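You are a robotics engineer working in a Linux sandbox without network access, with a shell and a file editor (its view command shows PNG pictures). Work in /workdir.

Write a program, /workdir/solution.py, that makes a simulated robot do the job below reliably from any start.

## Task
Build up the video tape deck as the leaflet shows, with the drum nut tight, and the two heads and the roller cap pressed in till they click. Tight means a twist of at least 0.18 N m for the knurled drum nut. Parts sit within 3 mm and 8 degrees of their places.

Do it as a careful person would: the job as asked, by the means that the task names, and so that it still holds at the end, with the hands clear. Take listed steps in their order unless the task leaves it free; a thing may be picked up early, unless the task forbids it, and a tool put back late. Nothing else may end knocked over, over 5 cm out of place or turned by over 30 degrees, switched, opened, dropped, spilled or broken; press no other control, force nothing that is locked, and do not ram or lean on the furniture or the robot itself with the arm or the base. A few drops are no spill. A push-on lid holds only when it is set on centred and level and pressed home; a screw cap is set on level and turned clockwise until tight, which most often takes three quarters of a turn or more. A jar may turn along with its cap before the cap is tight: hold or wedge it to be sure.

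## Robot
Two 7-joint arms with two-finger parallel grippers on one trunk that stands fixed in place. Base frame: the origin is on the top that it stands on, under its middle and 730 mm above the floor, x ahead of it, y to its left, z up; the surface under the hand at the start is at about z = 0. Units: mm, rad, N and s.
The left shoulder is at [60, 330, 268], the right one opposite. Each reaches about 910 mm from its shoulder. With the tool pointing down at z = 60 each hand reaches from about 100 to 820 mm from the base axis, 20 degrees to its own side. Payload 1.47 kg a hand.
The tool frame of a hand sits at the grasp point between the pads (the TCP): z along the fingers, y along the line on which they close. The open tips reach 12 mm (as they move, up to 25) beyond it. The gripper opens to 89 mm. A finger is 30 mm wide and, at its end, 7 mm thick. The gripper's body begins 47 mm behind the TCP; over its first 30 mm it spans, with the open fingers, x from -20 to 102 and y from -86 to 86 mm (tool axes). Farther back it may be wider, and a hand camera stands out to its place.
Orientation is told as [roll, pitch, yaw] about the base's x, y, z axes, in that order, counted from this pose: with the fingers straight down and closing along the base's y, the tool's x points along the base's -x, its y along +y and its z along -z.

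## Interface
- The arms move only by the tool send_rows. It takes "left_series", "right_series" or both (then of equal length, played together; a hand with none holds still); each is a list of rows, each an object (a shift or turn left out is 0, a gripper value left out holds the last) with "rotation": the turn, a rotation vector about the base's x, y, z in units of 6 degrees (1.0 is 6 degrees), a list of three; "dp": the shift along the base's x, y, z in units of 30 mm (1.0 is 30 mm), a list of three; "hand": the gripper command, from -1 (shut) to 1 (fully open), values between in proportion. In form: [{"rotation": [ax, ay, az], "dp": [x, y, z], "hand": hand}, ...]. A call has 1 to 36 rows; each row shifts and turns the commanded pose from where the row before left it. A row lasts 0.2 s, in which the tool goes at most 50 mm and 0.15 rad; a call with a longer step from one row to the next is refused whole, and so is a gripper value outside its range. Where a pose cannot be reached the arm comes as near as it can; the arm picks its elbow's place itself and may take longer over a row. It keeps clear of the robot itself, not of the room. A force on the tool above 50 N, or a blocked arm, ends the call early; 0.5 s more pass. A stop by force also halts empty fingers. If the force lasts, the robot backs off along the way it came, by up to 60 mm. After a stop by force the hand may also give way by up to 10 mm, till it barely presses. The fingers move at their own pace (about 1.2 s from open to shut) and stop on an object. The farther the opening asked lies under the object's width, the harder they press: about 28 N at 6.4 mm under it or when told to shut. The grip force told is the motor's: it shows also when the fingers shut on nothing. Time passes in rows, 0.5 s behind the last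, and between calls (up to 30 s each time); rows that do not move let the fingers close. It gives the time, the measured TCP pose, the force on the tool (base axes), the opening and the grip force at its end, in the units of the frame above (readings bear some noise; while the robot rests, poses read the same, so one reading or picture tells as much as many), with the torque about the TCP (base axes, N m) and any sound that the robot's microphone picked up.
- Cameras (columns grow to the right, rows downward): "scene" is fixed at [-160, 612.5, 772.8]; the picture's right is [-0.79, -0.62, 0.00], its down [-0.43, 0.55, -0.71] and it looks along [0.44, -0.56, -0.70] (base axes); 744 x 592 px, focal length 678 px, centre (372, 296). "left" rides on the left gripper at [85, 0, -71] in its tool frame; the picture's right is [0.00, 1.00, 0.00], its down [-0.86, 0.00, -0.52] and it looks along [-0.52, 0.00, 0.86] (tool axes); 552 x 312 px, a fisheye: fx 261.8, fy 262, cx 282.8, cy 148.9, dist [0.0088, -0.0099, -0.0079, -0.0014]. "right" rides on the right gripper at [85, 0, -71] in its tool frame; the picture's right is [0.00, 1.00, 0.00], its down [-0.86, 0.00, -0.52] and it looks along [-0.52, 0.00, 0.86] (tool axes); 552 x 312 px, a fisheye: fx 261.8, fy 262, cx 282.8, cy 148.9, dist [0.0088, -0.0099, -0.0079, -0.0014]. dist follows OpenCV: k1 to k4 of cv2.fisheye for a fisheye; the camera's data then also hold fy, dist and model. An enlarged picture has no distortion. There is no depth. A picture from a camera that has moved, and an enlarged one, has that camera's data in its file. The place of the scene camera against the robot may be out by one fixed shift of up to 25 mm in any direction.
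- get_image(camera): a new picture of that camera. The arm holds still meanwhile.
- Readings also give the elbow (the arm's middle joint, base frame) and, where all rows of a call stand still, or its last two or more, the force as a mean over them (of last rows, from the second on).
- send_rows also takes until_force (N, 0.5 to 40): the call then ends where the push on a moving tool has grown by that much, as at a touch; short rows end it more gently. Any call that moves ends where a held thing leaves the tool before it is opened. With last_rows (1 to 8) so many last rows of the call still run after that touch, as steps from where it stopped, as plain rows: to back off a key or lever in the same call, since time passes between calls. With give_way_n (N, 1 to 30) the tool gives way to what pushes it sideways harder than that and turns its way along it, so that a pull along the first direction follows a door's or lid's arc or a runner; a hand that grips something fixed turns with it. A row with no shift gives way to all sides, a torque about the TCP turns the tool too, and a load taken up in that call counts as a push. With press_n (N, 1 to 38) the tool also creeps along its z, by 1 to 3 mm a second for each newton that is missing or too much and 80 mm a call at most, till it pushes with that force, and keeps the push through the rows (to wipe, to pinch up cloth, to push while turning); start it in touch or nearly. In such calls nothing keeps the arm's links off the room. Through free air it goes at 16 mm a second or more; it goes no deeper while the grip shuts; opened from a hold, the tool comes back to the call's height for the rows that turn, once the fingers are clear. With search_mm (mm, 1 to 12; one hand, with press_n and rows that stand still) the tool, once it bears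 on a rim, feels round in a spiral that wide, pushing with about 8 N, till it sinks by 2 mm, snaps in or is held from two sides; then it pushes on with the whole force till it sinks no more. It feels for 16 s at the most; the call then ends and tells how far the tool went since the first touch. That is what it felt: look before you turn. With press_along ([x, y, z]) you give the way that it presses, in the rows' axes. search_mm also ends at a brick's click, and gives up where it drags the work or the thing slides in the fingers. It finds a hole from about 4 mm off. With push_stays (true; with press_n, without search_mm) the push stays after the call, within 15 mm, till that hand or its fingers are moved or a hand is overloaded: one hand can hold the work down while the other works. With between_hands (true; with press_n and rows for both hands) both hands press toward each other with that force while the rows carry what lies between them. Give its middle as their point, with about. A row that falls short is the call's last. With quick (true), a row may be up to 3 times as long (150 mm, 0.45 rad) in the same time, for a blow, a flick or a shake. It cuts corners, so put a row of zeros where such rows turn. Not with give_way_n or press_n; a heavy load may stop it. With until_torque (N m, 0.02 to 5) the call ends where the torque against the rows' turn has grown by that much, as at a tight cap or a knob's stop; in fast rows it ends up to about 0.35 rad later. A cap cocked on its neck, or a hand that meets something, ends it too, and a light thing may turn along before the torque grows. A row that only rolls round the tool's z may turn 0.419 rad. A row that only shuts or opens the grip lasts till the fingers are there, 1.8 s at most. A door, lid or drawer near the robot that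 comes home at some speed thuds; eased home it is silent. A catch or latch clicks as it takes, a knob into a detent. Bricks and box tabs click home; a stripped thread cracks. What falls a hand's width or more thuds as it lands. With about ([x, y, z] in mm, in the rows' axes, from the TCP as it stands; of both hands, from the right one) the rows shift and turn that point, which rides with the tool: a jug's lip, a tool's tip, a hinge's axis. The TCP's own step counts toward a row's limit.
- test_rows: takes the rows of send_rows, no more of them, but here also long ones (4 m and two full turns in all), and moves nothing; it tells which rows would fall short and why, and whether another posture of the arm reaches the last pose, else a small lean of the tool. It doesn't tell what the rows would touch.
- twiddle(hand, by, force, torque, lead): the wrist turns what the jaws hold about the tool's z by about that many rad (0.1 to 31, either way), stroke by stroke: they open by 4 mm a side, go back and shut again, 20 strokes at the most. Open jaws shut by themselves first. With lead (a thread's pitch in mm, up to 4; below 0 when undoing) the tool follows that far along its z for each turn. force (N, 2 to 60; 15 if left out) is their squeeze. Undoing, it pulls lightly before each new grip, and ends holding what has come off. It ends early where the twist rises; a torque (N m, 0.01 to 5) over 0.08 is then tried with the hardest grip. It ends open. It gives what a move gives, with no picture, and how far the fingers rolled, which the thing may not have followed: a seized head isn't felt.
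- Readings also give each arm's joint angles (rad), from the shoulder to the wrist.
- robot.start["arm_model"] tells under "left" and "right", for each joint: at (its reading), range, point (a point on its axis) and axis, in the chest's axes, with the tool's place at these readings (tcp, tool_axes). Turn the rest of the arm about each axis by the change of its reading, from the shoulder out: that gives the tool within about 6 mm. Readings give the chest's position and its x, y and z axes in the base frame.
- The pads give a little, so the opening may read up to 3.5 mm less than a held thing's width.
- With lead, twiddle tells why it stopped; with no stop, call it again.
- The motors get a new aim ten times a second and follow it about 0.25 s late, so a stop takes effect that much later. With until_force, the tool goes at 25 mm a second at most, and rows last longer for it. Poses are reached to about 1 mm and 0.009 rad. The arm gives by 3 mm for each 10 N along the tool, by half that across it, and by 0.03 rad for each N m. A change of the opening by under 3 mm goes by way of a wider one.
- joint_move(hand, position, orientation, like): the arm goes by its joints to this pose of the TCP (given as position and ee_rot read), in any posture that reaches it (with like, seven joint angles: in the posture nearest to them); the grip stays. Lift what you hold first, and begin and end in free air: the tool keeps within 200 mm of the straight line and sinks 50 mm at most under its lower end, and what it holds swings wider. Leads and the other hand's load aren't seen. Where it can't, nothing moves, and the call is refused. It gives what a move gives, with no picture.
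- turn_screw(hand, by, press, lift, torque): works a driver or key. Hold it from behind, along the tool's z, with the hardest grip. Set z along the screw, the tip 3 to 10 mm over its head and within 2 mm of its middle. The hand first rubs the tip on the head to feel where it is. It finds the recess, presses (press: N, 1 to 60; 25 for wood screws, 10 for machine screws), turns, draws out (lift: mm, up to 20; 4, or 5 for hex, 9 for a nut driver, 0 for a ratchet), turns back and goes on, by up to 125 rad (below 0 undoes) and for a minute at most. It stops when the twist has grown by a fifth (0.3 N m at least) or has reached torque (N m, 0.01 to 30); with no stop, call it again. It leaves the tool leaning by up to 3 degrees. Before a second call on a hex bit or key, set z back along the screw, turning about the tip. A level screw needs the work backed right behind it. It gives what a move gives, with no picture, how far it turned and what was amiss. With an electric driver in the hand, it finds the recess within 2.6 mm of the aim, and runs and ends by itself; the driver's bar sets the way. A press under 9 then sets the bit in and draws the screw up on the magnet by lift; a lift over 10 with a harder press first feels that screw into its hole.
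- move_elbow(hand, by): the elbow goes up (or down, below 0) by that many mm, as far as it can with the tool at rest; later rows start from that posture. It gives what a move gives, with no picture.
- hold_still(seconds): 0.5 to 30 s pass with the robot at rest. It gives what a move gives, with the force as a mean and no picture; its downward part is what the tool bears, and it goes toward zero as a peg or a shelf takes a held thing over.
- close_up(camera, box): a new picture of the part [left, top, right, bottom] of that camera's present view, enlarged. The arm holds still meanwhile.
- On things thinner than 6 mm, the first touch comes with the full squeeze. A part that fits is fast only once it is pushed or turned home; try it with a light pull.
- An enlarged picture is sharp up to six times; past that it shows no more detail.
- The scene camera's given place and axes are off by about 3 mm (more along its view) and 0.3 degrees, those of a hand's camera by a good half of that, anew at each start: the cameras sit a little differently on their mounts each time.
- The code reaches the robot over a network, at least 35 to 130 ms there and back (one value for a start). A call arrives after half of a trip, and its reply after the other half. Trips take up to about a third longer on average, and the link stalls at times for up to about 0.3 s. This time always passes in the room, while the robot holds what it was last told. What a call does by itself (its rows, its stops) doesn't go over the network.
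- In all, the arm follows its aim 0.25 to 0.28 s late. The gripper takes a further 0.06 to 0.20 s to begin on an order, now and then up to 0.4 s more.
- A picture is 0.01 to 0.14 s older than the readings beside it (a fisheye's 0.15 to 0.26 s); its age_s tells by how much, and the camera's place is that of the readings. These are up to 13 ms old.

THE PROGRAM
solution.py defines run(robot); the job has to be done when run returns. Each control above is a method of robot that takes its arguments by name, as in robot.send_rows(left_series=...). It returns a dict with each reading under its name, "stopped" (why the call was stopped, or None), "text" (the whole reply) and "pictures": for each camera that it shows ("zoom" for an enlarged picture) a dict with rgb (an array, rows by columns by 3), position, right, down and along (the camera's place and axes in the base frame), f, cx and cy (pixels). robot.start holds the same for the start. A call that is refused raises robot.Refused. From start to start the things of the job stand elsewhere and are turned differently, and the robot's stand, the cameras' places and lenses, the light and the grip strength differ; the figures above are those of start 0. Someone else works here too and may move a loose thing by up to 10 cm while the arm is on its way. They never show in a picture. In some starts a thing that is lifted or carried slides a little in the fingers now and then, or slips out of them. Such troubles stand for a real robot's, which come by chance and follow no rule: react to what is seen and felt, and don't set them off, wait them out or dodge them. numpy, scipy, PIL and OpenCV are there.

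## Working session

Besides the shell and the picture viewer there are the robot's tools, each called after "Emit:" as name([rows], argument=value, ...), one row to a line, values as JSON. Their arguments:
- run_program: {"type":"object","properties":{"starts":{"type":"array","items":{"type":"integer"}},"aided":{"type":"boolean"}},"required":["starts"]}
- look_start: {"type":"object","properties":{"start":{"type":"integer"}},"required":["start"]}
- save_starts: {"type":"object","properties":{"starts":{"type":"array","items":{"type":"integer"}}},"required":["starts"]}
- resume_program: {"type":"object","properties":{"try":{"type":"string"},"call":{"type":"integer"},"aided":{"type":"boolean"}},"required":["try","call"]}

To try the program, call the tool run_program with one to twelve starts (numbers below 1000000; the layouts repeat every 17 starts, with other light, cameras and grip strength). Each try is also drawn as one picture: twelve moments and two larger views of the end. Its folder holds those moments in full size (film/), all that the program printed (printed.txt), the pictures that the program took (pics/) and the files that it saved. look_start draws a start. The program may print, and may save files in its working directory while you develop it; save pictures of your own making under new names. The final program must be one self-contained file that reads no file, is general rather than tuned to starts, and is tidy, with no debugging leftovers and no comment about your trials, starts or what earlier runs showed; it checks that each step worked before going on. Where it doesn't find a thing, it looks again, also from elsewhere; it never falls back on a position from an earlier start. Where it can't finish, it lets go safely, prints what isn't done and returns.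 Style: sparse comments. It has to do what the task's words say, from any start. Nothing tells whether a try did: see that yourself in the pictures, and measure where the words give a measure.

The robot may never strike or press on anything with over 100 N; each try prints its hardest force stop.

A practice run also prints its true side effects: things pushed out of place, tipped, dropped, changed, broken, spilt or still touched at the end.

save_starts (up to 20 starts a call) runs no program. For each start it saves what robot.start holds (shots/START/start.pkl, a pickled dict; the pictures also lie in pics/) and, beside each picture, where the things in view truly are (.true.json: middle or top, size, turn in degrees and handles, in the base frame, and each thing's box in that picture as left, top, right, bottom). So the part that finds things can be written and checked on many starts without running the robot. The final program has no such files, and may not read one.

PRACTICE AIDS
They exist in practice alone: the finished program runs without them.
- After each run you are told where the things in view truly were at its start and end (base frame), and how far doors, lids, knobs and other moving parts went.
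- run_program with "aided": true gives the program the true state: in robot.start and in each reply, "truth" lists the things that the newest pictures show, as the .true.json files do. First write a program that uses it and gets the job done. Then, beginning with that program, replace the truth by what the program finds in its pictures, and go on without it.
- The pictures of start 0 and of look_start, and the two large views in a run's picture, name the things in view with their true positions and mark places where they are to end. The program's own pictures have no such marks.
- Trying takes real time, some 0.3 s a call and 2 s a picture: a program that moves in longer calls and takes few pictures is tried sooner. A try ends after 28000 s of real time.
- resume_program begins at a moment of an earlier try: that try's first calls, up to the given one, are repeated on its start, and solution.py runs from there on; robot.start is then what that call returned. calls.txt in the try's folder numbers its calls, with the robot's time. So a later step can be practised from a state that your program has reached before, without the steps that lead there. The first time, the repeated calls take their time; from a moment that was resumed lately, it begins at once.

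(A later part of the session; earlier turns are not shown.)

```bash
cd /workdir && cat src/j_job.py
```

```text
# ---------------------------------------------------------------- the job

NUDGES = (0, 0), (0, 0), (.8, 0), (-.8, 0), (0, .7), (0, -.7), (1.6, 0), (-1.6, 0)
NUT_PITCH, NUT_TORQUES = 1.25, (.27, .22, .2)
FALLBACKS = {'seat': ['seat', 'seat', 'stand'], 'stand': ['stand', 'move'], 'lay': ['lay', 'move'], 'move': ['move']}


class Job(Cell):
    """Takes the parts to the deck one by one."""

    def __init__(self, robot):
        super().__init__(robot)
        self.errands = []

    def build(self):
        self.draw_in()
        for _ in range(3):
            for part in self.parts:
                if not part.fitted:
                    self.fit_part(part)
            if self.check_deck():
                return

    def fit_part(self, part):
        for _ in range(16):
            self.play = 1.
            try:
                if self.holding():
                    self.run_errand(part)
                else:
                    self.pick(part)
                if part.fitted:
                    return
            except (Trouble, self.robot.Refused) as trouble:
                print(f'{part.name}: {trouble}')
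                self.back_off()
        raise Trouble(f'the {part.name} could not be fitted')

    def run_errand(self, part):
        errand = self.errands.pop(0) if self.errands else 'back'
        if errand == 'seat':
            self.place(part)
        else:
            self.set_down(part, errand)

    def finish(self):
        """Puts down what is still held, and takes the hands clear."""
        for step in (self.put_back, self.put_straight_down, self.park_both):
            try:
                step()
            except (Trouble, self.robot.Refused) as trouble:
                print(trouble)
                self.back_off()

    def put_back(self):
        if self.holding():
            self.set_down(self.hand.part, 'back')

    def put_straight_down(self):
        hand = self.hand
        if self.holding():
            hand.glide(shifted(hand.aim, -UP * hand.aim[2, 3]), 5, until_force=3)
            self.let_go(hand.width + 10)
            hand.rise()

    def holding(self):
        hand = self.hand
        if hand.part and abs(hand.width + 1.5 - hand.hold.width) > 4.5:
            hand.part.lose(hand.tool[:3, 3])
            hand.part = None
        return hand.part is not None

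    def check_grip(self):
        if not self.holding():
            raise Trouble('it is not between the fingers')

    def back_off(self):
        """Gets the hand back into free air after a mishap, with its part if that comes along easily."""
        hand = self.hand
        self.command('hold_still', seconds=1.5)
        for attempt in range(3):
            if not self.holding() and hand.read('finger_force') > 5:
                hand.grip(min(hand.width + 10, 89))
            try:
                return hand.rise()
            except Trouble:
                if self.holding() and attempt:
                    self.let_go(hand.width + 10)

    def let_go(self, opening):
        hand = self.hand
        hand.part.T, hand.part = hand.tool @ hand.held, None
        hand.grip(opening)

    def find(self, part):
        """Finds the loose part and gives close pictures of it."""
        for attempt in range(-1, 10):
            if part.T is None and attempt >= 0:
                self.search(part, attempt)
            for hand in self.hands_for(part.middle()) if part.T is not None else ():
                try:
                    self.use(hand)
                    views = self.inspect(part)
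                except Trouble:
                    continue
                if views:
                    return views
                break
            else:
                part.T = None
        raise Trouble('it is not found')

    def pick(self, part):
        """Takes the part up with the hand and hold that serve best."""
        views = self.find(part)
        if self.on_seat(part):
            return self.confirm(part, not part.clicks)
        cost, choice = self.choose_grip(part)
        if cost > 28 + 6 * part.moves:
            self.play = .25
            cost, choice = self.choose_grip(part)
        if not choice:
            raise Trouble('there is no way to grip it')
        errand, hand, plan = choice
        self.errands = list(FALLBACKS[errand])
        self.use(hand)
        self.take(part, views, *plan)

    def choose_grip(self, part):
        hands = self.hands_for(part.middle())
        choices = [(cost + 1.5 * k, errand, hand) for errand, cost in errands(part) for k, hand in enumerate(hands)]
        best = np.inf, None
        for extra, errand, hand in sorted(choices, key=lambda choice: choice[0]):
            if best[0] > extra + 6:
                cost, *plan = plan_grip(self, self.use(hand), part, errand)
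                best = min(best, (cost + extra, (errand, hand, plan)), key=lambda choice: choice[0])
        return best

    def on_seat(self, part):
        off = part.middle() - part.middle(self.room.deck @ part.seat)
        return not part.screws and np.hypot(*off[:2]) < 2 and off[2] < 4 and min(lean(part.T), np.pi - lean(part.T)) < .1

    def take(self, part, views, reach, options):
        hand, hold = self.hand, reach.hold
        hand.grip(hold.width + WIDE)
        part.failed_grips.append((hand, reach.grips[min(options, key=lambda option: option[0])[1]]))
        k = hand.travel(options)
        part.T, part.failed_grips[-1] = reach.poses[k], (hand, reach.grips[k])
        if reach.openings[k] < hold.width + WIDE:
            hand.grip(reach.openings[k])
        hand.creep(before(part.T @ hold.T, hold))
        view = hand.look(part.middle(), 3 * part.bulk + 30)
        flat = laid_flat(part, part.T, self.room)[1] < .01
        slack = [1, 1, .05, .001, .001, .001 if part.round else .03] if flat else [1, 1, 1, .03, .03, .03]
        if support(part.shape, fit(part.shape, part.T, [view], slack), [view]) < .55 * support(part.shape, part.T, views):
            raise Trouble('it is no longer where it was')
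        part.T = fit(part.shape, part.T, views + [view], slack, (.8, .6, .45, .3, .3))
        hand.settle(before(part.T @ hold.T, hold), 1)
        part.handled = True
        hand.creep(part.T @ hold.T)
        hand.grip(0)
        if abs(hand.width + 1.5 - hold.width) > 4.5:
            raise Trouble('the fingers did not get hold of it')
        middle, R = apply(inverse(hand.tool), part.middle()) * [1, 0, 1], hold.T[:3, :3].T
        hand.part, hand.hold, hand.held = part, hold, pose(middle - R[:, 2] * part.height / 2, R)
        part.not_at, part.failed_grips = [], part.failed_grips[:-1]
        hand.rise()
        self.check_grip()

    def carry(self, part, goals, costs, sweeps=(0.,)):
        """Brings the held part over one of these poses; gives its number, the opening to let go with, and the sweep."""
        hand, solids = self.hand, self.obstacles(part)
        hold = Hold(part, inverse(hand.held), hand.hold.width, 0, 0)
        choices = []
        for extra, sweep in enumerate(sweeps if len(goals) else ()):
            reach = Reach(hand, part, hold, goals, costs, solids, sweep, 6)
            options = reach.options(True, hand.toll())
            if options:
                choices.append((with_toll(options, hand.toll())[0][0] + 4 * extra, reach, options))
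        if not choices:
            raise Trouble('there is no way to put it down as it is held')
        _, reach, options = min(choices, key=lambda choice: choice[0])
        k = hand.travel(options)
        self.check_grip()
        return k, reach.openings[k], reach.sweep

    def see_held(self, view):
        """Corrects the part's pose in the hand, as it may have slid along the pads; tells whether it is seen."""
        hand = self.hand
        part, tool = hand.part, hand.tool
        stayed = fit(part.shape, tool @ hand.held, [view], [.15, .05, 2, .002, .02, .002], (1.5, 1.1, .8, .6, .45, .3, .3), tool[:3, :3])
        slides = np.array([(x, 0, z) for x in np.arange(-8, 8.1, .8) for z in np.arange(-8, 8.1, .8)]) @ tool[:3, :3].T
        found = []
        for pitch in np.arange(-24, 25, 6) * DEG:
            T = tool @ pose(R=rot_y(pitch)) @ hand.held
            T = shifted(T, part.middle(stayed) - part.middle(T))
            score = evidence(part, T, view, slides)[0]
            found.append((score.max(), shifted(T, slides[score.argmax()])))
        slid = [fit(part.shape, T, [view], [3, .05, 3, .002, .1, .002], axes=tool[:3, :3]) for _, T in sorted(found, key=lambda f: -f[0])[:3]]
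        shares = [support(part.shape, T, [view]) * prior for T, prior in zip([stayed] + slid, (1, .85, .85, .85))]
        log('   held', rel(hand.held, inverse(tool) @ stayed, 1), [rel(hand.held, inverse(tool) @ T, 1) for T in slid[:1]], np.array(shares))  # DEV
        seen = max(shares) > .35 * part.crisp
        if seen:
            hand.held = inverse(tool) @ ([stayed] + slid)[np.argmax(shares)]
        view.covers.append((part.shape, tool @ hand.held))
        return seen

    def see_deck(self, view):
        """Corrects the deck's pose, and tells whether the picture bears it out."""
        room = self.room
        stayed = fit_flat(room.assembly, room.deck, [view], (1.5, 1.1, .8, .6, .45, .3, .3), .6)
        moved = fit_flat(room.assembly, room.deck, [view])
        (share, count), (moved_share, _) = (edge_support(room.assembly, T, view) for T in (stayed, moved))
        log('   deck', rel(room.deck, stayed), '%.2f %d' % (share, count), rel(room.deck, moved), '%.2f' % moved_share)  # DEV
        if count < 40:
            return True
        if max(share, moved_share) < .36:
            return False
        room.deck = moved if moved_share > share + .06 else stayed
        return True

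    def sight(self, part):
        """Looks at the held part and the deck under it."""
        hand = self.hand
        view = hand.look((apply(hand.tool @ hand.held, [0, 0, 0]) + apply(self.room.deck, part.seat[:3, 3])) / 2,
                         170 if self.height(part) < part.entry + 10 else 220)
        self.check_grip()
        if not self.see_held(view):
            raise Trouble('it is not seen in the hand')
        return self.see_deck(view)

    def place(self, part):
        hand = self.hand
        for _ in range(3):
            k, opening, sweep = self.carry(part, *goals_for(self, part, 'seat'), NUT_STROKES if part.screws else (0.,))
            if self.sight(part):
                self.thread(part, part.spins[k])
                break
            self.find_deck()
        else:
            raise Trouble('the deck is not seen under it')
        done = self.screw(part, sweep) if part.screws else self.push_home(part)
        self.let_go(opening)
        hand.rise()
        self.confirm(part, done)

    def height(self, part):
        """How far the held part is above its seat."""
        return (self.hand.tool @ self.hand.held)[2, 3] - part.seat[2, 3]

    def thread(self, part, spin):
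        """Lowers the held part onto its post or into its socket."""
        hand = self.hand

        def over(height):
            return shifted(self.room.deck @ part.seat @ spin @ inverse(hand.held), UP * height)

        for aside in NUDGES:
            hand.creep(over(part.entry + 6))
            if not self.sight(part):
                raise Trouble('the deck is no longer seen under it')
            along = unit(np.cross(hand.tool[:3, 1], UP))
            hand.settle(shifted(over(part.entry + 3), aside[0] * along + aside[1] * np.cross(UP, along)))
            hand.press(3, 8 + int(part.entry / 3))
            log('   in', aside, 'height %.1f of %.1f' % (self.height(part), part.entry), hand.tool[:2, 3] - over(0)[:2, 3])  # DEV
            self.check_grip()
            if self.height(part) < part.entry - 1.2:
                return
            hand.glide(shifted(hand.aim, 3 * UP))
        raise Trouble('it does not go on')

    def push_home(self, part):
        """Presses the held part down; tells whether it has clicked, if it should."""
        for force in (6, 10, 14, 18) if part.clicks else (4, 7):
            if not part.clicks and self.height(part) < 1:
                break
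            clicked = self.hand.press(force)
            log('   push', force, 'height %.1f' % self.height(part), clicked)  # DEV
            if clicked:
                return True
        return not part.clicks

    def screw(self, part, sweep):
        """Runs the nut down, stroke by stroke, and tightens it."""
        hand = self.hand
        first, start = self.height(part), hand.aim[:3, :3]
        centre = apply(self.room.deck, part.seat[:3, 3]) - start @ hand.held[:3, 3]

        def grip_anew(height):
            hand.grip(hand.hold.width + 8)
            hand.glide(pose(centre + UP * height, start), sweep=.14)
            hand.settle(pose(centre + UP * height, start), .7)
            hand.grip(0)
            self.check_grip()

        hand.glide(shifted(hand.aim, .5 * UP))
        for stroke in range(int(10 * 2 * np.pi / sweep)):
            height = max(first - stroke * sweep / (2 * np.pi) * NUT_PITCH, 0)
            if stroke:
                grip_anew(height)
            lower = pose(centre + UP * max(height - sweep / (2 * np.pi) * NUT_PITCH, 0), start)
            if hand.glide(rolled(lower, -sweep), sweep=.07, until_torque=.1):
                log('   stop at stroke', stroke, 'height', height)  # DEV
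                if height > 2.5:
                    continue
                for torque in NUT_TORQUES:
                    grip_anew(0)
                    stopped = hand.glide(rolled(hand.aim, -min(sweep, 1.2)), sweep=.035, until_torque=torque)
                    log('   tighten', torque, stopped, wrap(heading(hand.tool) - heading(pose(R=start))))  # DEV
                    if stopped:
                        return True
        raise Trouble('it does not come tight')

    def seat_error(self, part, view):
        """How far above its seat the picture shows the part, or None if it doesn't show it there."""
        seat = self.room.deck @ part.seat
        poses = [fit(part.shape, shifted(seat, UP * z), [view], [.3, .3, 5, .02, .02, .03]) for z in np.arange(0, part.entry + 1, 3.5)]
        shares = [np.divide(*evidence(part, T, view))[0] for T in poses]
        edges = [support(part.shape, T, [view]) / part.crisp for T in poses]
        k = np.argmax((np.maximum(shares, 0) + .3) * edges)
        log('   seat', rel(seat, poses[k]), 'share %.2f edges %.2f' % (shares[k], edges[k]))  # DEV
        return poses[k][2, 3] - seat[2, 3] if edges[k] > (.55 if shares[k] > .3 else .8) else None

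    def confirm(self, part, done):
        """Checks that the part sits home, and presses it with the fingertips if it doesn't."""
        hand, middle = self.hand, part.middle(self.room.deck @ part.seat)
        for attempt in range(3):
            error = self.seat_error(part, hand.look(middle, 140))
            if error is None:
                choices = [(230, a * DEG, 58 * DEG, 0) for a in range(0, 360, 20)]
                error = self.seat_error(part, self.view(middle, 140, choices, self.obstacles(part)))
            if error is None:
                raise Trouble('it is not seen on its seat')
            if error < 1.5 and (done or attempt == 2):
                return self.set_fitted(part, True)
            if part.screws:
                break
            done |= self.press_on(part, error)
        raise Trouble('it does not sit home')

    def set_fitted(self, part, fitted):
        part.fitted, part.T = fitted, self.room.deck @ part.seat
        self.room.assembly = deck_shape(True, [p for p in self.parts if p.fitted])

    def press_on(self, part, height):
        """Presses on the part's top with the shut fingers; tells whether it clicked."""
        hand = self.hand
        hand.grip(0)
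        top = apply(self.room.deck @ part.seat, [0, 0, part.height + height + tip_reach(0)])
        touches = np.array([pose(top, rot_z(heading(self.room.deck) + a * DEG) @ DOWN) for a in range(0, 360, 30)])
        solids, balls = self.obstacles(part), hand.balls()
        costs = np.maximum(5 - hand_gap(solids, balls, touches), 0)
        paths = np.array([[raised(T, balls), T] for T in touches])
        k = hand.travel(hand.options(paths, costs, solids, balls[balls[:, 3] > 12], hand.toll()))
        hand.creep(shifted(touches[k], 4 * UP))
        hand.press(3, 8)
        clicked = any(hand.press(force) for force in ((10, 16, 24, 32) if part.clicks else (6, 10)))
        hand.glide(shifted(hand.aim, 5 * UP))
        hand.grip(60)
        hand.rise()
        return clicked

    def check_deck(self):
        """Looks over the built deck; a part that doesn't show on its seat counts as not fitted."""
        room, views = self.room, []
        for azimuth in (0, 120, 240):
            choices = [(290, (azimuth + a) * DEG, e * DEG, abs(a) / 30 + (e - 66) / 12) for a in range(-60, 61, 30) for e in (66, 78, 90)]
            views.append(self.view(apply(room.deck, [0, 0, PLATE + 15]), 300, choices))
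        room.deck = fit_flat(room.assembly, room.deck, views)
        for part in self.parts:
            for view in views:
                view.covers = view.covers[:1] + self.things(part)
            T = fit(part.shape, room.deck @ part.seat, views, [.3, .3, .5, .01, .01, .02], (1, .7, .5, .4))
            log('   final', part.name, '%.2f' % (support(part.shape, T, views) / part.crisp))  # DEV
            if support(part.shape, T, views) < .4 * part.crisp and part.name != 'lower drum':
                self.set_fitted(part, False)
        return all(part.fitted for part in self.parts)

    def set_down(self, part, errand):
        """Puts the held part on a free place, to be gripped anew."""
        hand = self.hand
        goals, costs = goals_for(self, part, errand)
        k, opening, _ = self.carry(part, goals, costs)
        self.see_held(hand.look(part.middle(hand.tool @ hand.held), 3 * part.bulk + 30))
        goal = goals[k] @ inverse(hand.held)
        hand.glide(shifted(goal, 4 * UP), 5, .04, until_force=4)
        if np.linalg.norm((hand.tool - goal)[:3, 3]) > 14:
            raise Trouble('something is in its way')
        hand.press(2, 5)
        hand.glide(shifted(hand.aim, .3 * UP))
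        self.let_go(opening)
        part.moves += 1
        hand.creep(before(hand.aim, hand.hold))
        hand.rise()


def run(robot):
    job = Job(robot)
    try:
        job.build()
    except (Trouble, robot.Refused) as trouble:
        print(trouble)
    job.finish()
    missing = [part.name for part in job.parts if not part.fitted]
    print('not done: ' + ', '.join(missing) if missing else 'the deck is built')
```

```bash
cd /workdir && cat src/g_find.py && cat tools/t_plan.py tools/fake.py tools/lg.sh dev/z_log.py
```

```text
# ---------------------------------------------------------------- finding the parts

def resting_turns(part, detail):
    """Ways in which a part may be turned as it rests: roughly (0), finely (1), or with the rare ones too (2)."""
    def ring(tilt, count, spin=0., span=2 * np.pi):
        return [rot_z(a) @ rot_y(tilt * DEG) @ rot_z(spin) for a in np.arange(count) * span / count]

    if part.round:
        turns = [np.eye(3)] + (ring(14, 8) + ring(28, 14) + ring(43, 18) if detail else ring(25, 7) + ring(45, 7))
        if part.two_ended:
            return turns + ring(90, 12, span=np.pi) + (ring(68, 20) if detail else [])
        if detail == 2:
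            turns += [R for tilt in range(60, 170, 15) for R in ring(tilt, int(22 * np.sin(tilt * DEG)))]
        return turns + ring(90, 12) + ring(180, 1)
    turns = ring(0, 12, span=np.pi)
    for spin in (0, np.pi / 2):
        turns += ring(90, 24, spin) if detail else ring(90, 8, spin, np.pi)
        turns += [R for tilt in (22, 45, 68, 112, 150) for R in ring(tilt, 20, spin)] if detail == 2 else []
    return turns + ring(180, 12, span=np.pi) if detail else turns


def likely(part, T):
    """Parts seldom rest upside down, and flat ones seldom on their rims."""
    tall = part.height > 1.8 * part.radius
    return 1. if lean(T) < (100 if tall else 55) * DEG or part.two_ended else .97 if not part.round else .75


def evidence(part, T, view, shifts=np.zeros((1, 3))):
    """What the picture's colours and edges say for the part at T, moved by each shift, and the most they could say."""
    shape, middle = part.shape, part.middle(T)
    eye, centre = apply(inverse(T), view.eye), view.project(middle)
    moves = view.project(middle + shifts) - centre
    step = part.bulk / 10
    pixels = centre + np.mgrid[-11:12, -11:12].reshape(2, -1).T * step / view.pixel_size(middle)
    reach, piece = shape.cast(eye, view.rays(pixels) @ T[:3, :3])
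    colours = np.where(np.isfinite(reach), shape.colours[piece], '')
    score, most = np.zeros(len(shifts)), 0.
    for colour in set(colours) & set(COLOURS):
        at = pixels[colours == colour, None]
        score += .3 * step ** 2 * sample(view.odds(colour), at + moves).sum(0)
        most += .3 * step ** 2 * (.7 * sample(view.clear(), at) + .3).sum()
    points, tangents = shape.edges(eye)
    at = view.project(apply(T, points))
    along = view.project(apply(T, points + tangents)) - at
    length = np.linalg.norm(along, axis=1) * view.pixel_size(middle) * shape.gap
    x, y = unit(along).T
    grain = sample(view.grain(), at[:, None] + moves)
    score += (length * (y * y - x * x)) @ grain[..., 0] - (length * 2 * x * y) @ grain[..., 1]
    return score, most + length @ (.7 * sample(view.clear(), at[:, None])[:, 0] + .3)


def guesses(part, views, near, reach, room, detail):
    """(score, share of the best possible, pose) for each way that the part may rest near a point, best first."""
    steps = np.arange(-reach, reach + .1, 1.2)
    shifts = np.stack(np.meshgrid(steps, steps, [0.]), -1).reshape(-1, 3)
    found = []
    for R in resting_turns(part, detail):
        for z in room.levels(near, reach + part.radius):
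            T = part.resting(np.r_[near[:2], z], R)
            score, most = (sum(column) for column in zip(*[evidence(part, T, view, shifts) for view in views]))
            best = score.max() * likely(part, T)
            found.append((best, best / most, shifted(T, shifts[score.argmax()])))
    return sorted(found, key=lambda guess: -guess[0])


def spots(part, views, free, count=8):
    """Points on the table where the part's colours gather in a blob."""
    colours = set(part.shape.colours) & set(COLOURS)
    sigma, amount = part.radius / CELL * .6, 0
    for view in views:
        paint = free * plan([view], lambda v: np.max([v.likeness(c) for c in colours], 0) * (1 - v.ground()), part.height * .7 + 4)
        near, wide = (cv2.GaussianBlur(paint, (0, 0), s) for s in (sigma, 3 * sigma))
        reach = int(3.2 * sigma) + 1
        around = np.max([np.roll(near, np.round(step[:2]).astype(int), (0, 1)) for step in circle(reach, 10)], 0)
        amount = np.maximum(amount, near - wide / 2 - around / 2)
    peaks = np.argwhere((amount == ndimage.maximum_filter(amount, 2 * int(2 * sigma) + 5)) & (amount > .03) & free)
    return [np.array([PLAN_X[i, j], PLAN_Y[i, j], part.height / 2])
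            for i, j in sorted(peaks, key=lambda peak: -amount[tuple(peak)])[:count]]


def stands_free(part, T, view, room):
    """How much of what shows round the part is table, board or deck, as it is for a real one."""
    ring = view.project(part.middle(T) + circle(part.bulk + 8, 24))[None]
    bare = sample(view.ground(), ring)
    if PLATE in room.levels(part.middle(T), part.bulk + 8):
        bare = np.maximum(bare, sample(view.likeness('plate'), ring))
    shown = sample(view.clear(), ring)
    return (bare * shown + .25 * (1 - shown)).mean()


def sightings(part, views, room, free):
    """(worth, share, pose) of whatever looks like the part in the views."""
    found = []
    for point in part.not_at[-4:]:
        free = free & ~near_on_plan(point, 12)
    for point in spots(part, views, free):
        clearness = [sample(view.clear(), view.project(point + circle(part.radius, 8))[None]).mean()
                     + .5 * unit(view.eye - point)[2] for view in views]
        view = views[np.argmax(clearness)]
        score, share, T = guesses(part, [view], point, 9, room, 0)[0]
        if share > .2:
            share *= min(stands_free(part, T, view, room) / .7, 1) ** 2
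            found.append((score * share, share, T))
    return found


def share_out(parts, views, room, free):
    """Gives each part the pose of a sighting of its own, or None, so that together they explain the views best."""
    places, doubtful = [], parts
    for _ in range(2):
        seen = [(part, *sighting) for part in {p.name: p for p in doubtful}.values() for sighting in sightings(part, views, room, free)]
        for part, worth, share, T in sorted(seen, key=lambda sighting: -sighting[1]):
            place = next((p for p in places if np.linalg.norm((p[0] - part.middle(T))[:2]) < .6 * (p[1] + part.radius)), None)
            if place is None:
                place = part.middle(T), part.radius, {}
                places.append(place)
            if worth > place[2].get(part.name, (0,))[0]:
                place[2][part.name] = worth, share, T
        table = [[place[2].get(part.name, (0, 0, None)) for place in places] + [(0, 0, None)] * len(parts) for part in parts]
        _, chosen = linear_sum_assignment([[entry[0] for entry in row] for row in table], maximize=True)
        doubtful = []
        for part, row, k in zip(parts, table, chosen):
            _, share, part.T = row[k]
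            if share < .5:
                doubtful.append(part)
            else:
                free = free & ~near_on_plan(part.middle(), part.radius + 4)


def near_on_plan(point, reach):
    return np.hypot(PLAN_X - point[0], PLAN_Y - point[1]) < reach


def laid_flat(part, T, room):
    """The nearest pose in which the part lies flat on what is under it, and the angle between the two."""
    ends = np.vstack([np.eye(3), -np.eye(3)])
    up = unit(T[2, :3] * [1, 1, 0]) if part.round and abs(T[2, 2]) < .7 else ends[(ends @ T[2, :3]).argmax()]
    under = np.r_[part.middle(T)[:2], room.levels(part.middle(T), 0)[-1]]
    return part.resting(under, align(T[:3, :3] @ up, UP) @ T[:3, :3]), np.arccos(min(up @ T[2, :3], 1))


def pin_down(part, views, near, reach, room, detail):
    """The part's pose near a point, the share of the evidence for it, and the share of its edges seen."""
    found = []
    for _, _, T in guesses(part, views, near, reach, room, detail)[:6]:
        T = fit(part.shape, T, views, [3, 3, 1.5, .15, .15, .15], (2, 1.5, 1.1, .8, .6, .45, .3))
        flat, tilt = laid_flat(part, T, room)
        on_edge = len(room.levels(part.middle(T), part.radius * .9)) > 1
        poses = [(T, .8 if tilt < 6 * DEG or not on_edge else .93)]
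        if tilt < 20 * DEG:
            poses.append((fit(part.shape, flat, views, [3, 3, .05, .001, .001, .1], (1.5, 1, .7, .5, .4, .3, .3)), 1))
        for T, prior in poses:
            score, most = (sum(column) for column in zip(*[evidence(part, T, view) for view in views]))
            edges = support(part.shape, T, views)
            found.append((score[0] * likely(part, T) * prior * (edges + .3), T, score[0] / most, edges))
    return max(found, key=lambda f: f[0])[1:]
exec(open('/workdir/tools/fake.py').read())
for k in map(int,sys.argv[1:]):
    c=Job(FakeRobot(k)); c.draw_in(); t0=time.time()
    c.room.__dict__.update(pickle.load(open(W+'out/surv%d.pkl'%k,'rb'))[0]); line=[]
    for p,g in zip(c.parts,GT[k]['parts']): p.T=g['T']
    c.find=lambda p: c.use(c.hands_for(p.middle())[0]) and []
    def take(p,views,reach,options):
        hand,hold=c.hand,reach.hold; errand=c.errands[0]
        c.s+='%s%s%.0f%s'%('' if errand=='seat' else errand,'*'*int(np.sign(hand.arm.shoulder[1])!=np.sign(p.T[1,3])),with_toll(options,hand.toll())[0][0],'p%.0f'%(hold.pitch/DEG) if abs(hold.pitch)>.01 else '')
        i=hand.travel(options); p.T=reach.poses[i]; hand.part,hand.hold,hand.held=p,hold,inverse(hold.T); c.robot.r[hand.side+'_width']=hold.width
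        c.s+='T'*(c.play<1); c.play=1.; goals,costs=goals_for(c,p,errand); q=hand.q; m=c.robot.moves
        i,_,sw=c.carry(p,goals,costs,NUT_STROKES if p.screws and errand=='seat' else (0.,)); p.T=goals[i]
        if sw==1: c.s+='short'
        if abs(hand.q-q)[4]>2: c.s+='FLIP'
        if c.robot.moves-m>2: c.s+='m%d'%(c.robot.moves-m)
        p.moves+=1; p.fitted=errand=='seat'
    c.take=take
    for p in c.parts:
        c.s=''
        for rep in range(4):
            c.play=1.
            try: c.pick(p)
            except Trouble as e: c.s+='(%s: %s)'%(p.name,e); break
            finally: c.hand.part=None
            if p.fitted: break
            c.s+='>'
        p.fitted=True; line.append(c.s)
    print(k,' '.join(line),c.robot.moves,'%.0fs'%(time.time()-t0),flush=True)
exec(open('/workdir/tools/data.py').read())
def log(*a): pass
for _f in sorted(glob.glob(W+'src/[i-z]_*.py')): exec(compile(open(_f).read(),_f,'exec'))
class FakeRobot:
    class Refused(Exception): pass
    def __init__(s,k):
        s.start=pickle.load(open(W+'shots/%d/start.pkl'%k,'rb')); s.r=dict(s.start); s.r['stopped']=None; s.moves=0
    def joint_move(s,hand,position,orientation,like):
        s.r=dict(s.r); s.r[hand+'_position']=position; s.r[hand+'_ee_rot']=orientation; s.r[hand+'_joint angles']=like; s.moves+=1; return s.r
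#!/bin/bash
# lg.sh run [from [to]] : compact log
sed -n "/${2:-.}/,/${3:-@@@}/p" /workdir/runs/$1*/log.txt | grep -v "^  #[0-9]* p[0-9]" | sed 's/the force on the tool changed by as much as was asked.*got/FORCE/; s/send_rows //; s/_series//; s/np.float64//g; s/position=\[[^]]*\]//; s/\([0-9]\.[0-9][0-9]\)[0-9]\{4,\}/\1/g; s/  */ /g; s/, / /g' | cut -c1-${W:-330}

import json, sys, time as _time, traceback
np.set_printoptions(precision=2, suppress=True, linewidth=220)
_LOG, _JM = open('log.txt', 'w'), open('jm.txt', 'w')
def log(*a):
    print(*a, file=_LOG, flush=True)
class Logged:
    def __init__(s, robot):
        s.r, s.start, s.Refused, s.n, s.k, s.last, s.truth = robot, robot.start, robot.Refused, 0, 0, robot.start, {}
        s.take(robot.start)
    def take(s, r):
        for name in {t['name'] for t in r.get('truth') or []}:
            new = [t for t in r['truth'] if t['name'] == name]
            old = [t for t in s.truth.get(name, []) if 'guide' in name and len(new) < 2 and np.linalg.norm(np.subtract(t['centre'], new[0]['centre'])) > 5]
            s.truth[name] = (new + old[:1])
    def jm(s, name, k, r):
        if name == 'joint_move':
            h = k['hand']; o = 'left' if h == 'right' else 'right'
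            print(json.dumps(dict(n=s.n, hand=h, q=s.last[h + '_joint angles'], other=s.last[o + '_joint angles'], like=k['like'], w=s.last[h + '_width'], g=s.last[h + '_finger_force'], got=r and r[h + '_joint angles'], dt=r and r['time'] - s.last['time'])), file=_JM, flush=True)
    def __getattr__(s, name):
        def call(**k):
            s.n += 1
            brief = {a: (len(v) if 'series' in a else np.round(v, 2).tolist() if isinstance(v, (list, float)) else v) for a, v in k.items() if a not in ('like', 'orientation', 'box')}
            try: r = getattr(s.r, name)(**k)
            except s.Refused as e:
                s.n -= 1; log('   REFUSED', name, brief, e); s.jm(name, k, None); raise
            s.jm(name, k, r)
            s.take(r)
            if name in ('close_up', 'get_image'):
                p = dict(list(r['pictures'].values())[0]); f = 'p%03d' % s.k; s.k += 1
                cv2.imwrite(f + '.png', p.pop('rgb')[:, :, ::-1], [cv2.IMWRITE_PNG_COMPRESSION, 1])
                T = {h: pose(s.last[h + '_position'], Rotation.from_euler('xyz', s.last[h + '_ee_rot']).as_matrix() @ DOWN) for h in ('left', 'right')}
                p.update(q={h: s.last[h + '_joint angles'] for h in T}, cam=k['camera'], left=T['left'], right_=T['right'], lw=s.last['left_width'], rw=s.last['right_width'], truth=r.get('truth'), call=s.n, note=getattr(s, 'note', None) if 'note' in s.__dict__ else None)
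                json.dump({a: (v.tolist() if isinstance(v, np.ndarray) else v) for a, v in p.items()}, open(f + '.json', 'w'))
                log('  #%d %s %s' % (s.n, f, k['camera']))
            else:
                s.last = r; h = k.get('hand') or ('left' if 'left_series' in k else 'right' if 'right_series' in k else None)
                extra = [l for l in r['text'].split('\n') if not l.startswith(('left_', 'right_', 'time:', 'chest', 'head pan', 'hardest')) and 'joints allow' not in l and l.strip()]
                if h: log('  #%d %.0fs %s %s -> %s F%s M%s w%.1f g%.0f %s' % (s.n, r['time'], name, ' '.join('%s=%s' % x for x in brief.items()), r[h + '_position'], r[h + '_force'], r[h + '_ft_torque'], r[h + '_width'], r[h + '_finger_force'], ' | '.join(extra)))
                elif extra: log('  #%d' % s.n, ' | '.join(extra))
            return r
        return call
TRUE_NAMES = {'sound head': 'silver sound head', 'erase head': 'red erase head', 'lower drum': 'dull lower drum', 'head drum': 'green-topped head drum', 'drum nut': 'knurled drum nut', 'pinch roller': 'rubber pinch roller', 'roller cap': 'yellow roller cap', 'guide roller': 'white guide roller', 'small gear': 'small blue gear', 'large gear': 'large white gear', 'clutch wheel': 'orange clutch wheel', 'black reel': 'black reel table', 'grey reel': 'grey reel table'}

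def rel(A, B, short=False):
    D = inverse(A) @ B
    if short:
        return np.r_[(B[:3, 3] - A[:3, 3])[[0, 2]], turn_vector(B[:3, :3] @ A[:3, :3].T)[1] / DEG].round(1).tolist()
    return np.r_[D[:3, 3], turn_vector(D[:3, :3]) / DEG].round(2).tolist()
_run, _print = run, print
def print(*a, **k):
    _print(*a, **k)
    if 'file' not in k: log('PRINT', *a)
def _trace(cls, name):
    f = getattr(cls, name)
    def g(self, *a, **k):
        log('>>', name, *[x.name for x in a if isinstance(x, Part)])
        self.robot.note = name + ' ' + ''.join(x.name for x in a if isinstance(x, Part))
        return f(self, *a, **k)
    setattr(cls, name, g)
for _n in 'survey search calibrate find_deck inspect take place set_down confirm back_off screw press_on check_deck finish'.split(): _trace(Job, _n)
_pin = pin_down
def pin_down(part, views, *a):
    r = _pin(part, views, *a); log('   pin', len(views), a[-1], part.middle(r[0]), 'lean %.0f share %.2f edges %.2f' % (lean(r[0]) / DEG, r[1], r[2])); return r
_plan = plan_grip
def plan_grip(cell, hand, part, errand):
    t0 = _time.process_time(); r = _plan(cell, hand, part, errand)
    log('   plan', hand.side, errand, r[1] and ('%.1f' % r[0], 'pitch %.0f' % (r[1].hold.pitch / DEG), r[1].hold.T[:3, 3], r[1].hold.width), '%.0fs' % (_time.process_time() - t0)); return r
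def run(robot):
    t0 = _time.time(); robot = Logged(robot)
    try: _run(robot)
    except Exception: print(traceback.format_exc()[-500:])
    print('%d calls %d pics %.0f s real, %.0f s sim' % (robot.n, robot.k, _time.time() - t0, robot.last['time']))
```

```bash
cd /workdir && cat src/b_shape.py | head -120; ls runs/016 runs/016/* | head -40
```

```text
# ---------------------------------------------------------------- shapes and pictures

CAMERA_ON_TOOL = pose([85, 0, -71], np.array([[0, -.856, -.517], [1, 0, 0], [0, -.517, .856]]))
COLOURS = {  # log ratios to the mat: warmth, spread; greenness, its rise with warmth, spread; brightness, spread
    'mat': (0, .05, 0, .04, .02, -.15, .45), 'wood': (.76, .055, .06, .14, .02, 0, .45),
    'plate': (.57, .06, .1, .41, .014, .3, .35), 'brass': (1.2, .2, .26, .28, .028, 0, .6),
    'yellow': (1.62, .2, .5, .45, .022, 0, .35), 'amber': (1.65, .25, .07, .05, .035, -.1, .45),
    'orange': (1.48, .28, -.17, .08, .03, -.25, .45), 'red': (1.05, .24, -.32, -.23, .06, -.2, .6),
    'green': (.18, .1, .46, -1.5, .13, -.2, .5), 'blue': (-.52, .17, -.05, -.11, .03, -.35, .4),
    'black': (.38, .08, .01, .04, .03, -.95, .28), 'grey': (.31, .045, .02, .17, .018, .05, .32),
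    'ivory': (.45, .08, .05, .14, .018, .3, .36), 'steel': (.36, .05, .02, .18, .02, .35, .35),
    'mirror': (.38, .07, .02, .1, .02, .25, .5)}
SHINY = 'plate', 'brass', 'amber', 'steel', 'mirror'


def tip_reach(width):
    """How far the fingertips reach beyond the TCP at this opening."""
    return np.interp(width, [0, 20, 40, 60, 75, 89], [25, 25, 23.5, 20.5, 17, 12])


def circle(radius, count):
    a = (np.arange(count) + .5) * 2 * np.pi / count
    return radius * np.stack([np.cos(a), np.sin(a), 0 * a], 1)


class Shape:
    """A thing made of upright cylinders (x, y, r, z0, z1, colour), blocks (low, high, colour) and drawn lines."""

    def __init__(self, rounds=(), blocks=(), gap=1.5, bevel=0.):
        self.rounds = np.array([r[:5] for r in rounds], float).reshape(-1, 5)
        self.blocks = np.array([b[:2] for b in blocks], float).reshape(-1, 2, 3)
        self.colours = np.array([r[5] for r in rounds] + [b[2] for b in blocks])
        self.gap, self.bevel = gap, bevel
        edges = []
        for x, y, r, z0, z1 in self.rounds:
            ring = circle(1, max(12, int(2 * np.pi * r / gap)))
            for z in (z0, z1) if z1 - z0 > .9 else (z1 if z1 > 0 else z0,):
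                edges.append((ring * r + [x, y, z], np.cross(UP, ring), 0 * ring))
        for low, high in self.blocks:
            solid = (high - low).min() > .9
            for k in np.flatnonzero(high - low > .9):
                along, count = np.eye(3)[k], int((high - low)[k] / gap) + 1
                for corner in np.array([c for c in np.ndindex(2, 2, 2) if not c[k] and not (c * (high - low < .9)).any()]):
                    steps = np.linspace(.5 + solid * bevel, (high - low)[k] - .5 - solid * bevel, count)[:, None]
                    outward = solid * (2 * corner - 1) * (1 - along)
                    edges.append((np.where(corner, high, low) + steps * along, along + 0 * steps, outward + 0 * steps))
        self.points, self.tangents, self.outward = (np.vstack(e) for e in zip(*edges))

    def cast(self, eye, rays):
        """For each ray from eye: the multiple of it at which it meets the shape, and which piece it meets."""
        rays = np.where(abs(rays) < 1e-9, 1e-9, rays)[:, None]
        x, y, r, z0, z1 = self.rounds.T
        a = rays[..., 0] ** 2 + rays[..., 1] ** 2
        b = (rays[..., 0] * (x - eye[0]) + rays[..., 1] * (y - eye[1])) / a
        square = b * b - ((x - eye[0]) ** 2 + (y - eye[1]) ** 2 - r * r) / a
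        root = np.where(square > 0, np.sqrt(abs(square)), -1)
        t0, t1 = (z0 - eye[2]) / rays[..., 2], (z1 - eye[2]) / rays[..., 2]
        s0, s1 = (self.blocks[:, 0] - eye) / rays, (self.blocks[:, 1] - eye) / rays
        enter = np.c_[np.maximum(b - root, np.minimum(t0, t1)), np.minimum(s0, s1).max(-1)]
        leave = np.c_[np.minimum(b + root, np.maximum(t0, t1)), np.maximum(s0, s1).min(-1)]
        enter[(leave < enter) | (enter < 0)] = np.inf
        return enter.min(1), enter.argmin(1)

    def hides(self, eye, points):
        rays = points - eye
        return self.cast(eye, rays)[0] < 1 - .35 / np.linalg.norm(rays, axis=1)

    def edges(self, eye):
        """Points and directions of the edges and outlines that show from eye."""
        points, tangents = [self.points], [self.tangents]
        for x, y, r, z0, z1 in self.rounds:
            away = np.hypot(eye[0] - x, eye[1] - y)
            count = int((z1 - z0) * away / np.hypot(away, eye[2] - z0) / self.gap + .3)
            if away > r and count:
                for a in np.arctan2(eye[1] - y, eye[0] - x) + np.array([-1, 1]) * np.arccos(r / away):
                    z = z0 + (z1 - z0) * (np.arange(count) + .5) / count
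                    points.append(np.c_[0 * z + x + (r + .01) * np.cos(a), 0 * z + y + (r + .01) * np.sin(a), z])
                    tangents.append(np.tile(UP, (count, 1)))
        points, tangents = np.vstack(points), np.vstack(tangents)
        aside = np.cross(tangents, unit(points - eye))
        shown = ~self.hides(eye, points) & (np.linalg.norm(aside, axis=1) > .3)
        if self.bevel:
            facing = (unit(aside) * self.outward).sum(1, keepdims=True)
            crest = np.where(abs(facing) > 1, unit(aside) * np.sign(facing), unit(self.outward))
            points = points + self.bevel * (crest - self.outward)
        return points[shown], tangents[shown]


def finger_shape(width):
    tip, half = tip_reach(width), width / 2
    blocks = []
    for s in (-1, 1):
        for inner, outer, wide, z0, z1 in ((-.5, 9, 16.5, tip - 12, tip + 1.5), (-.5, 16, 17, tip - 62, tip - 8)):
            y0, y1 = sorted((s * (half + inner), s * (half + outer)))
            blocks.append(((-wide, y0, z0), (wide, y1, z1), 'black'))
    return Shape(blocks=blocks + [((-24, -half - 45, -110), (24, half + 45, tip - 50), 'black')], gap=1e3)


def behind_balls(eye, points, centres, radii):
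    rays, centres = points - eye, centres - eye
    length = np.linalg.norm(rays, axis=1, keepdims=True)
    along = np.clip(rays @ centres.T / length, 0, length)
    return ((centres ** 2).sum(1) - 2 * along * (rays @ centres.T / length) + along ** 2 < radii ** 2).any(1)


class View:
    """An enlarged picture of a hand's camera."""

    def __init__(self, picture, tool, width, mount, arms, mat):
        self.rgb = np.asarray(picture['rgb'])
        self.f, self.centre = picture['f'], np.array([picture['cx'], picture['cy']]) - .5
        self.tool, self.T = tool, tool @ CAMERA_ON_TOOL @ mount
        self.covers, self.arms = [(finger_shape(width), tool)], arms
        self.tone = cv2.GaussianBlur(np.log(self.rgb.astype(np.float32) + 25), (0, 0), .9)
        self.mat, self.maps = mat, {}

    @property
    def eye(self):
        return self.T[:3, 3]
ls: cannot access 'runs/016': No such file or directory
ls: cannot access 'runs/016/*': No such file or directory
```

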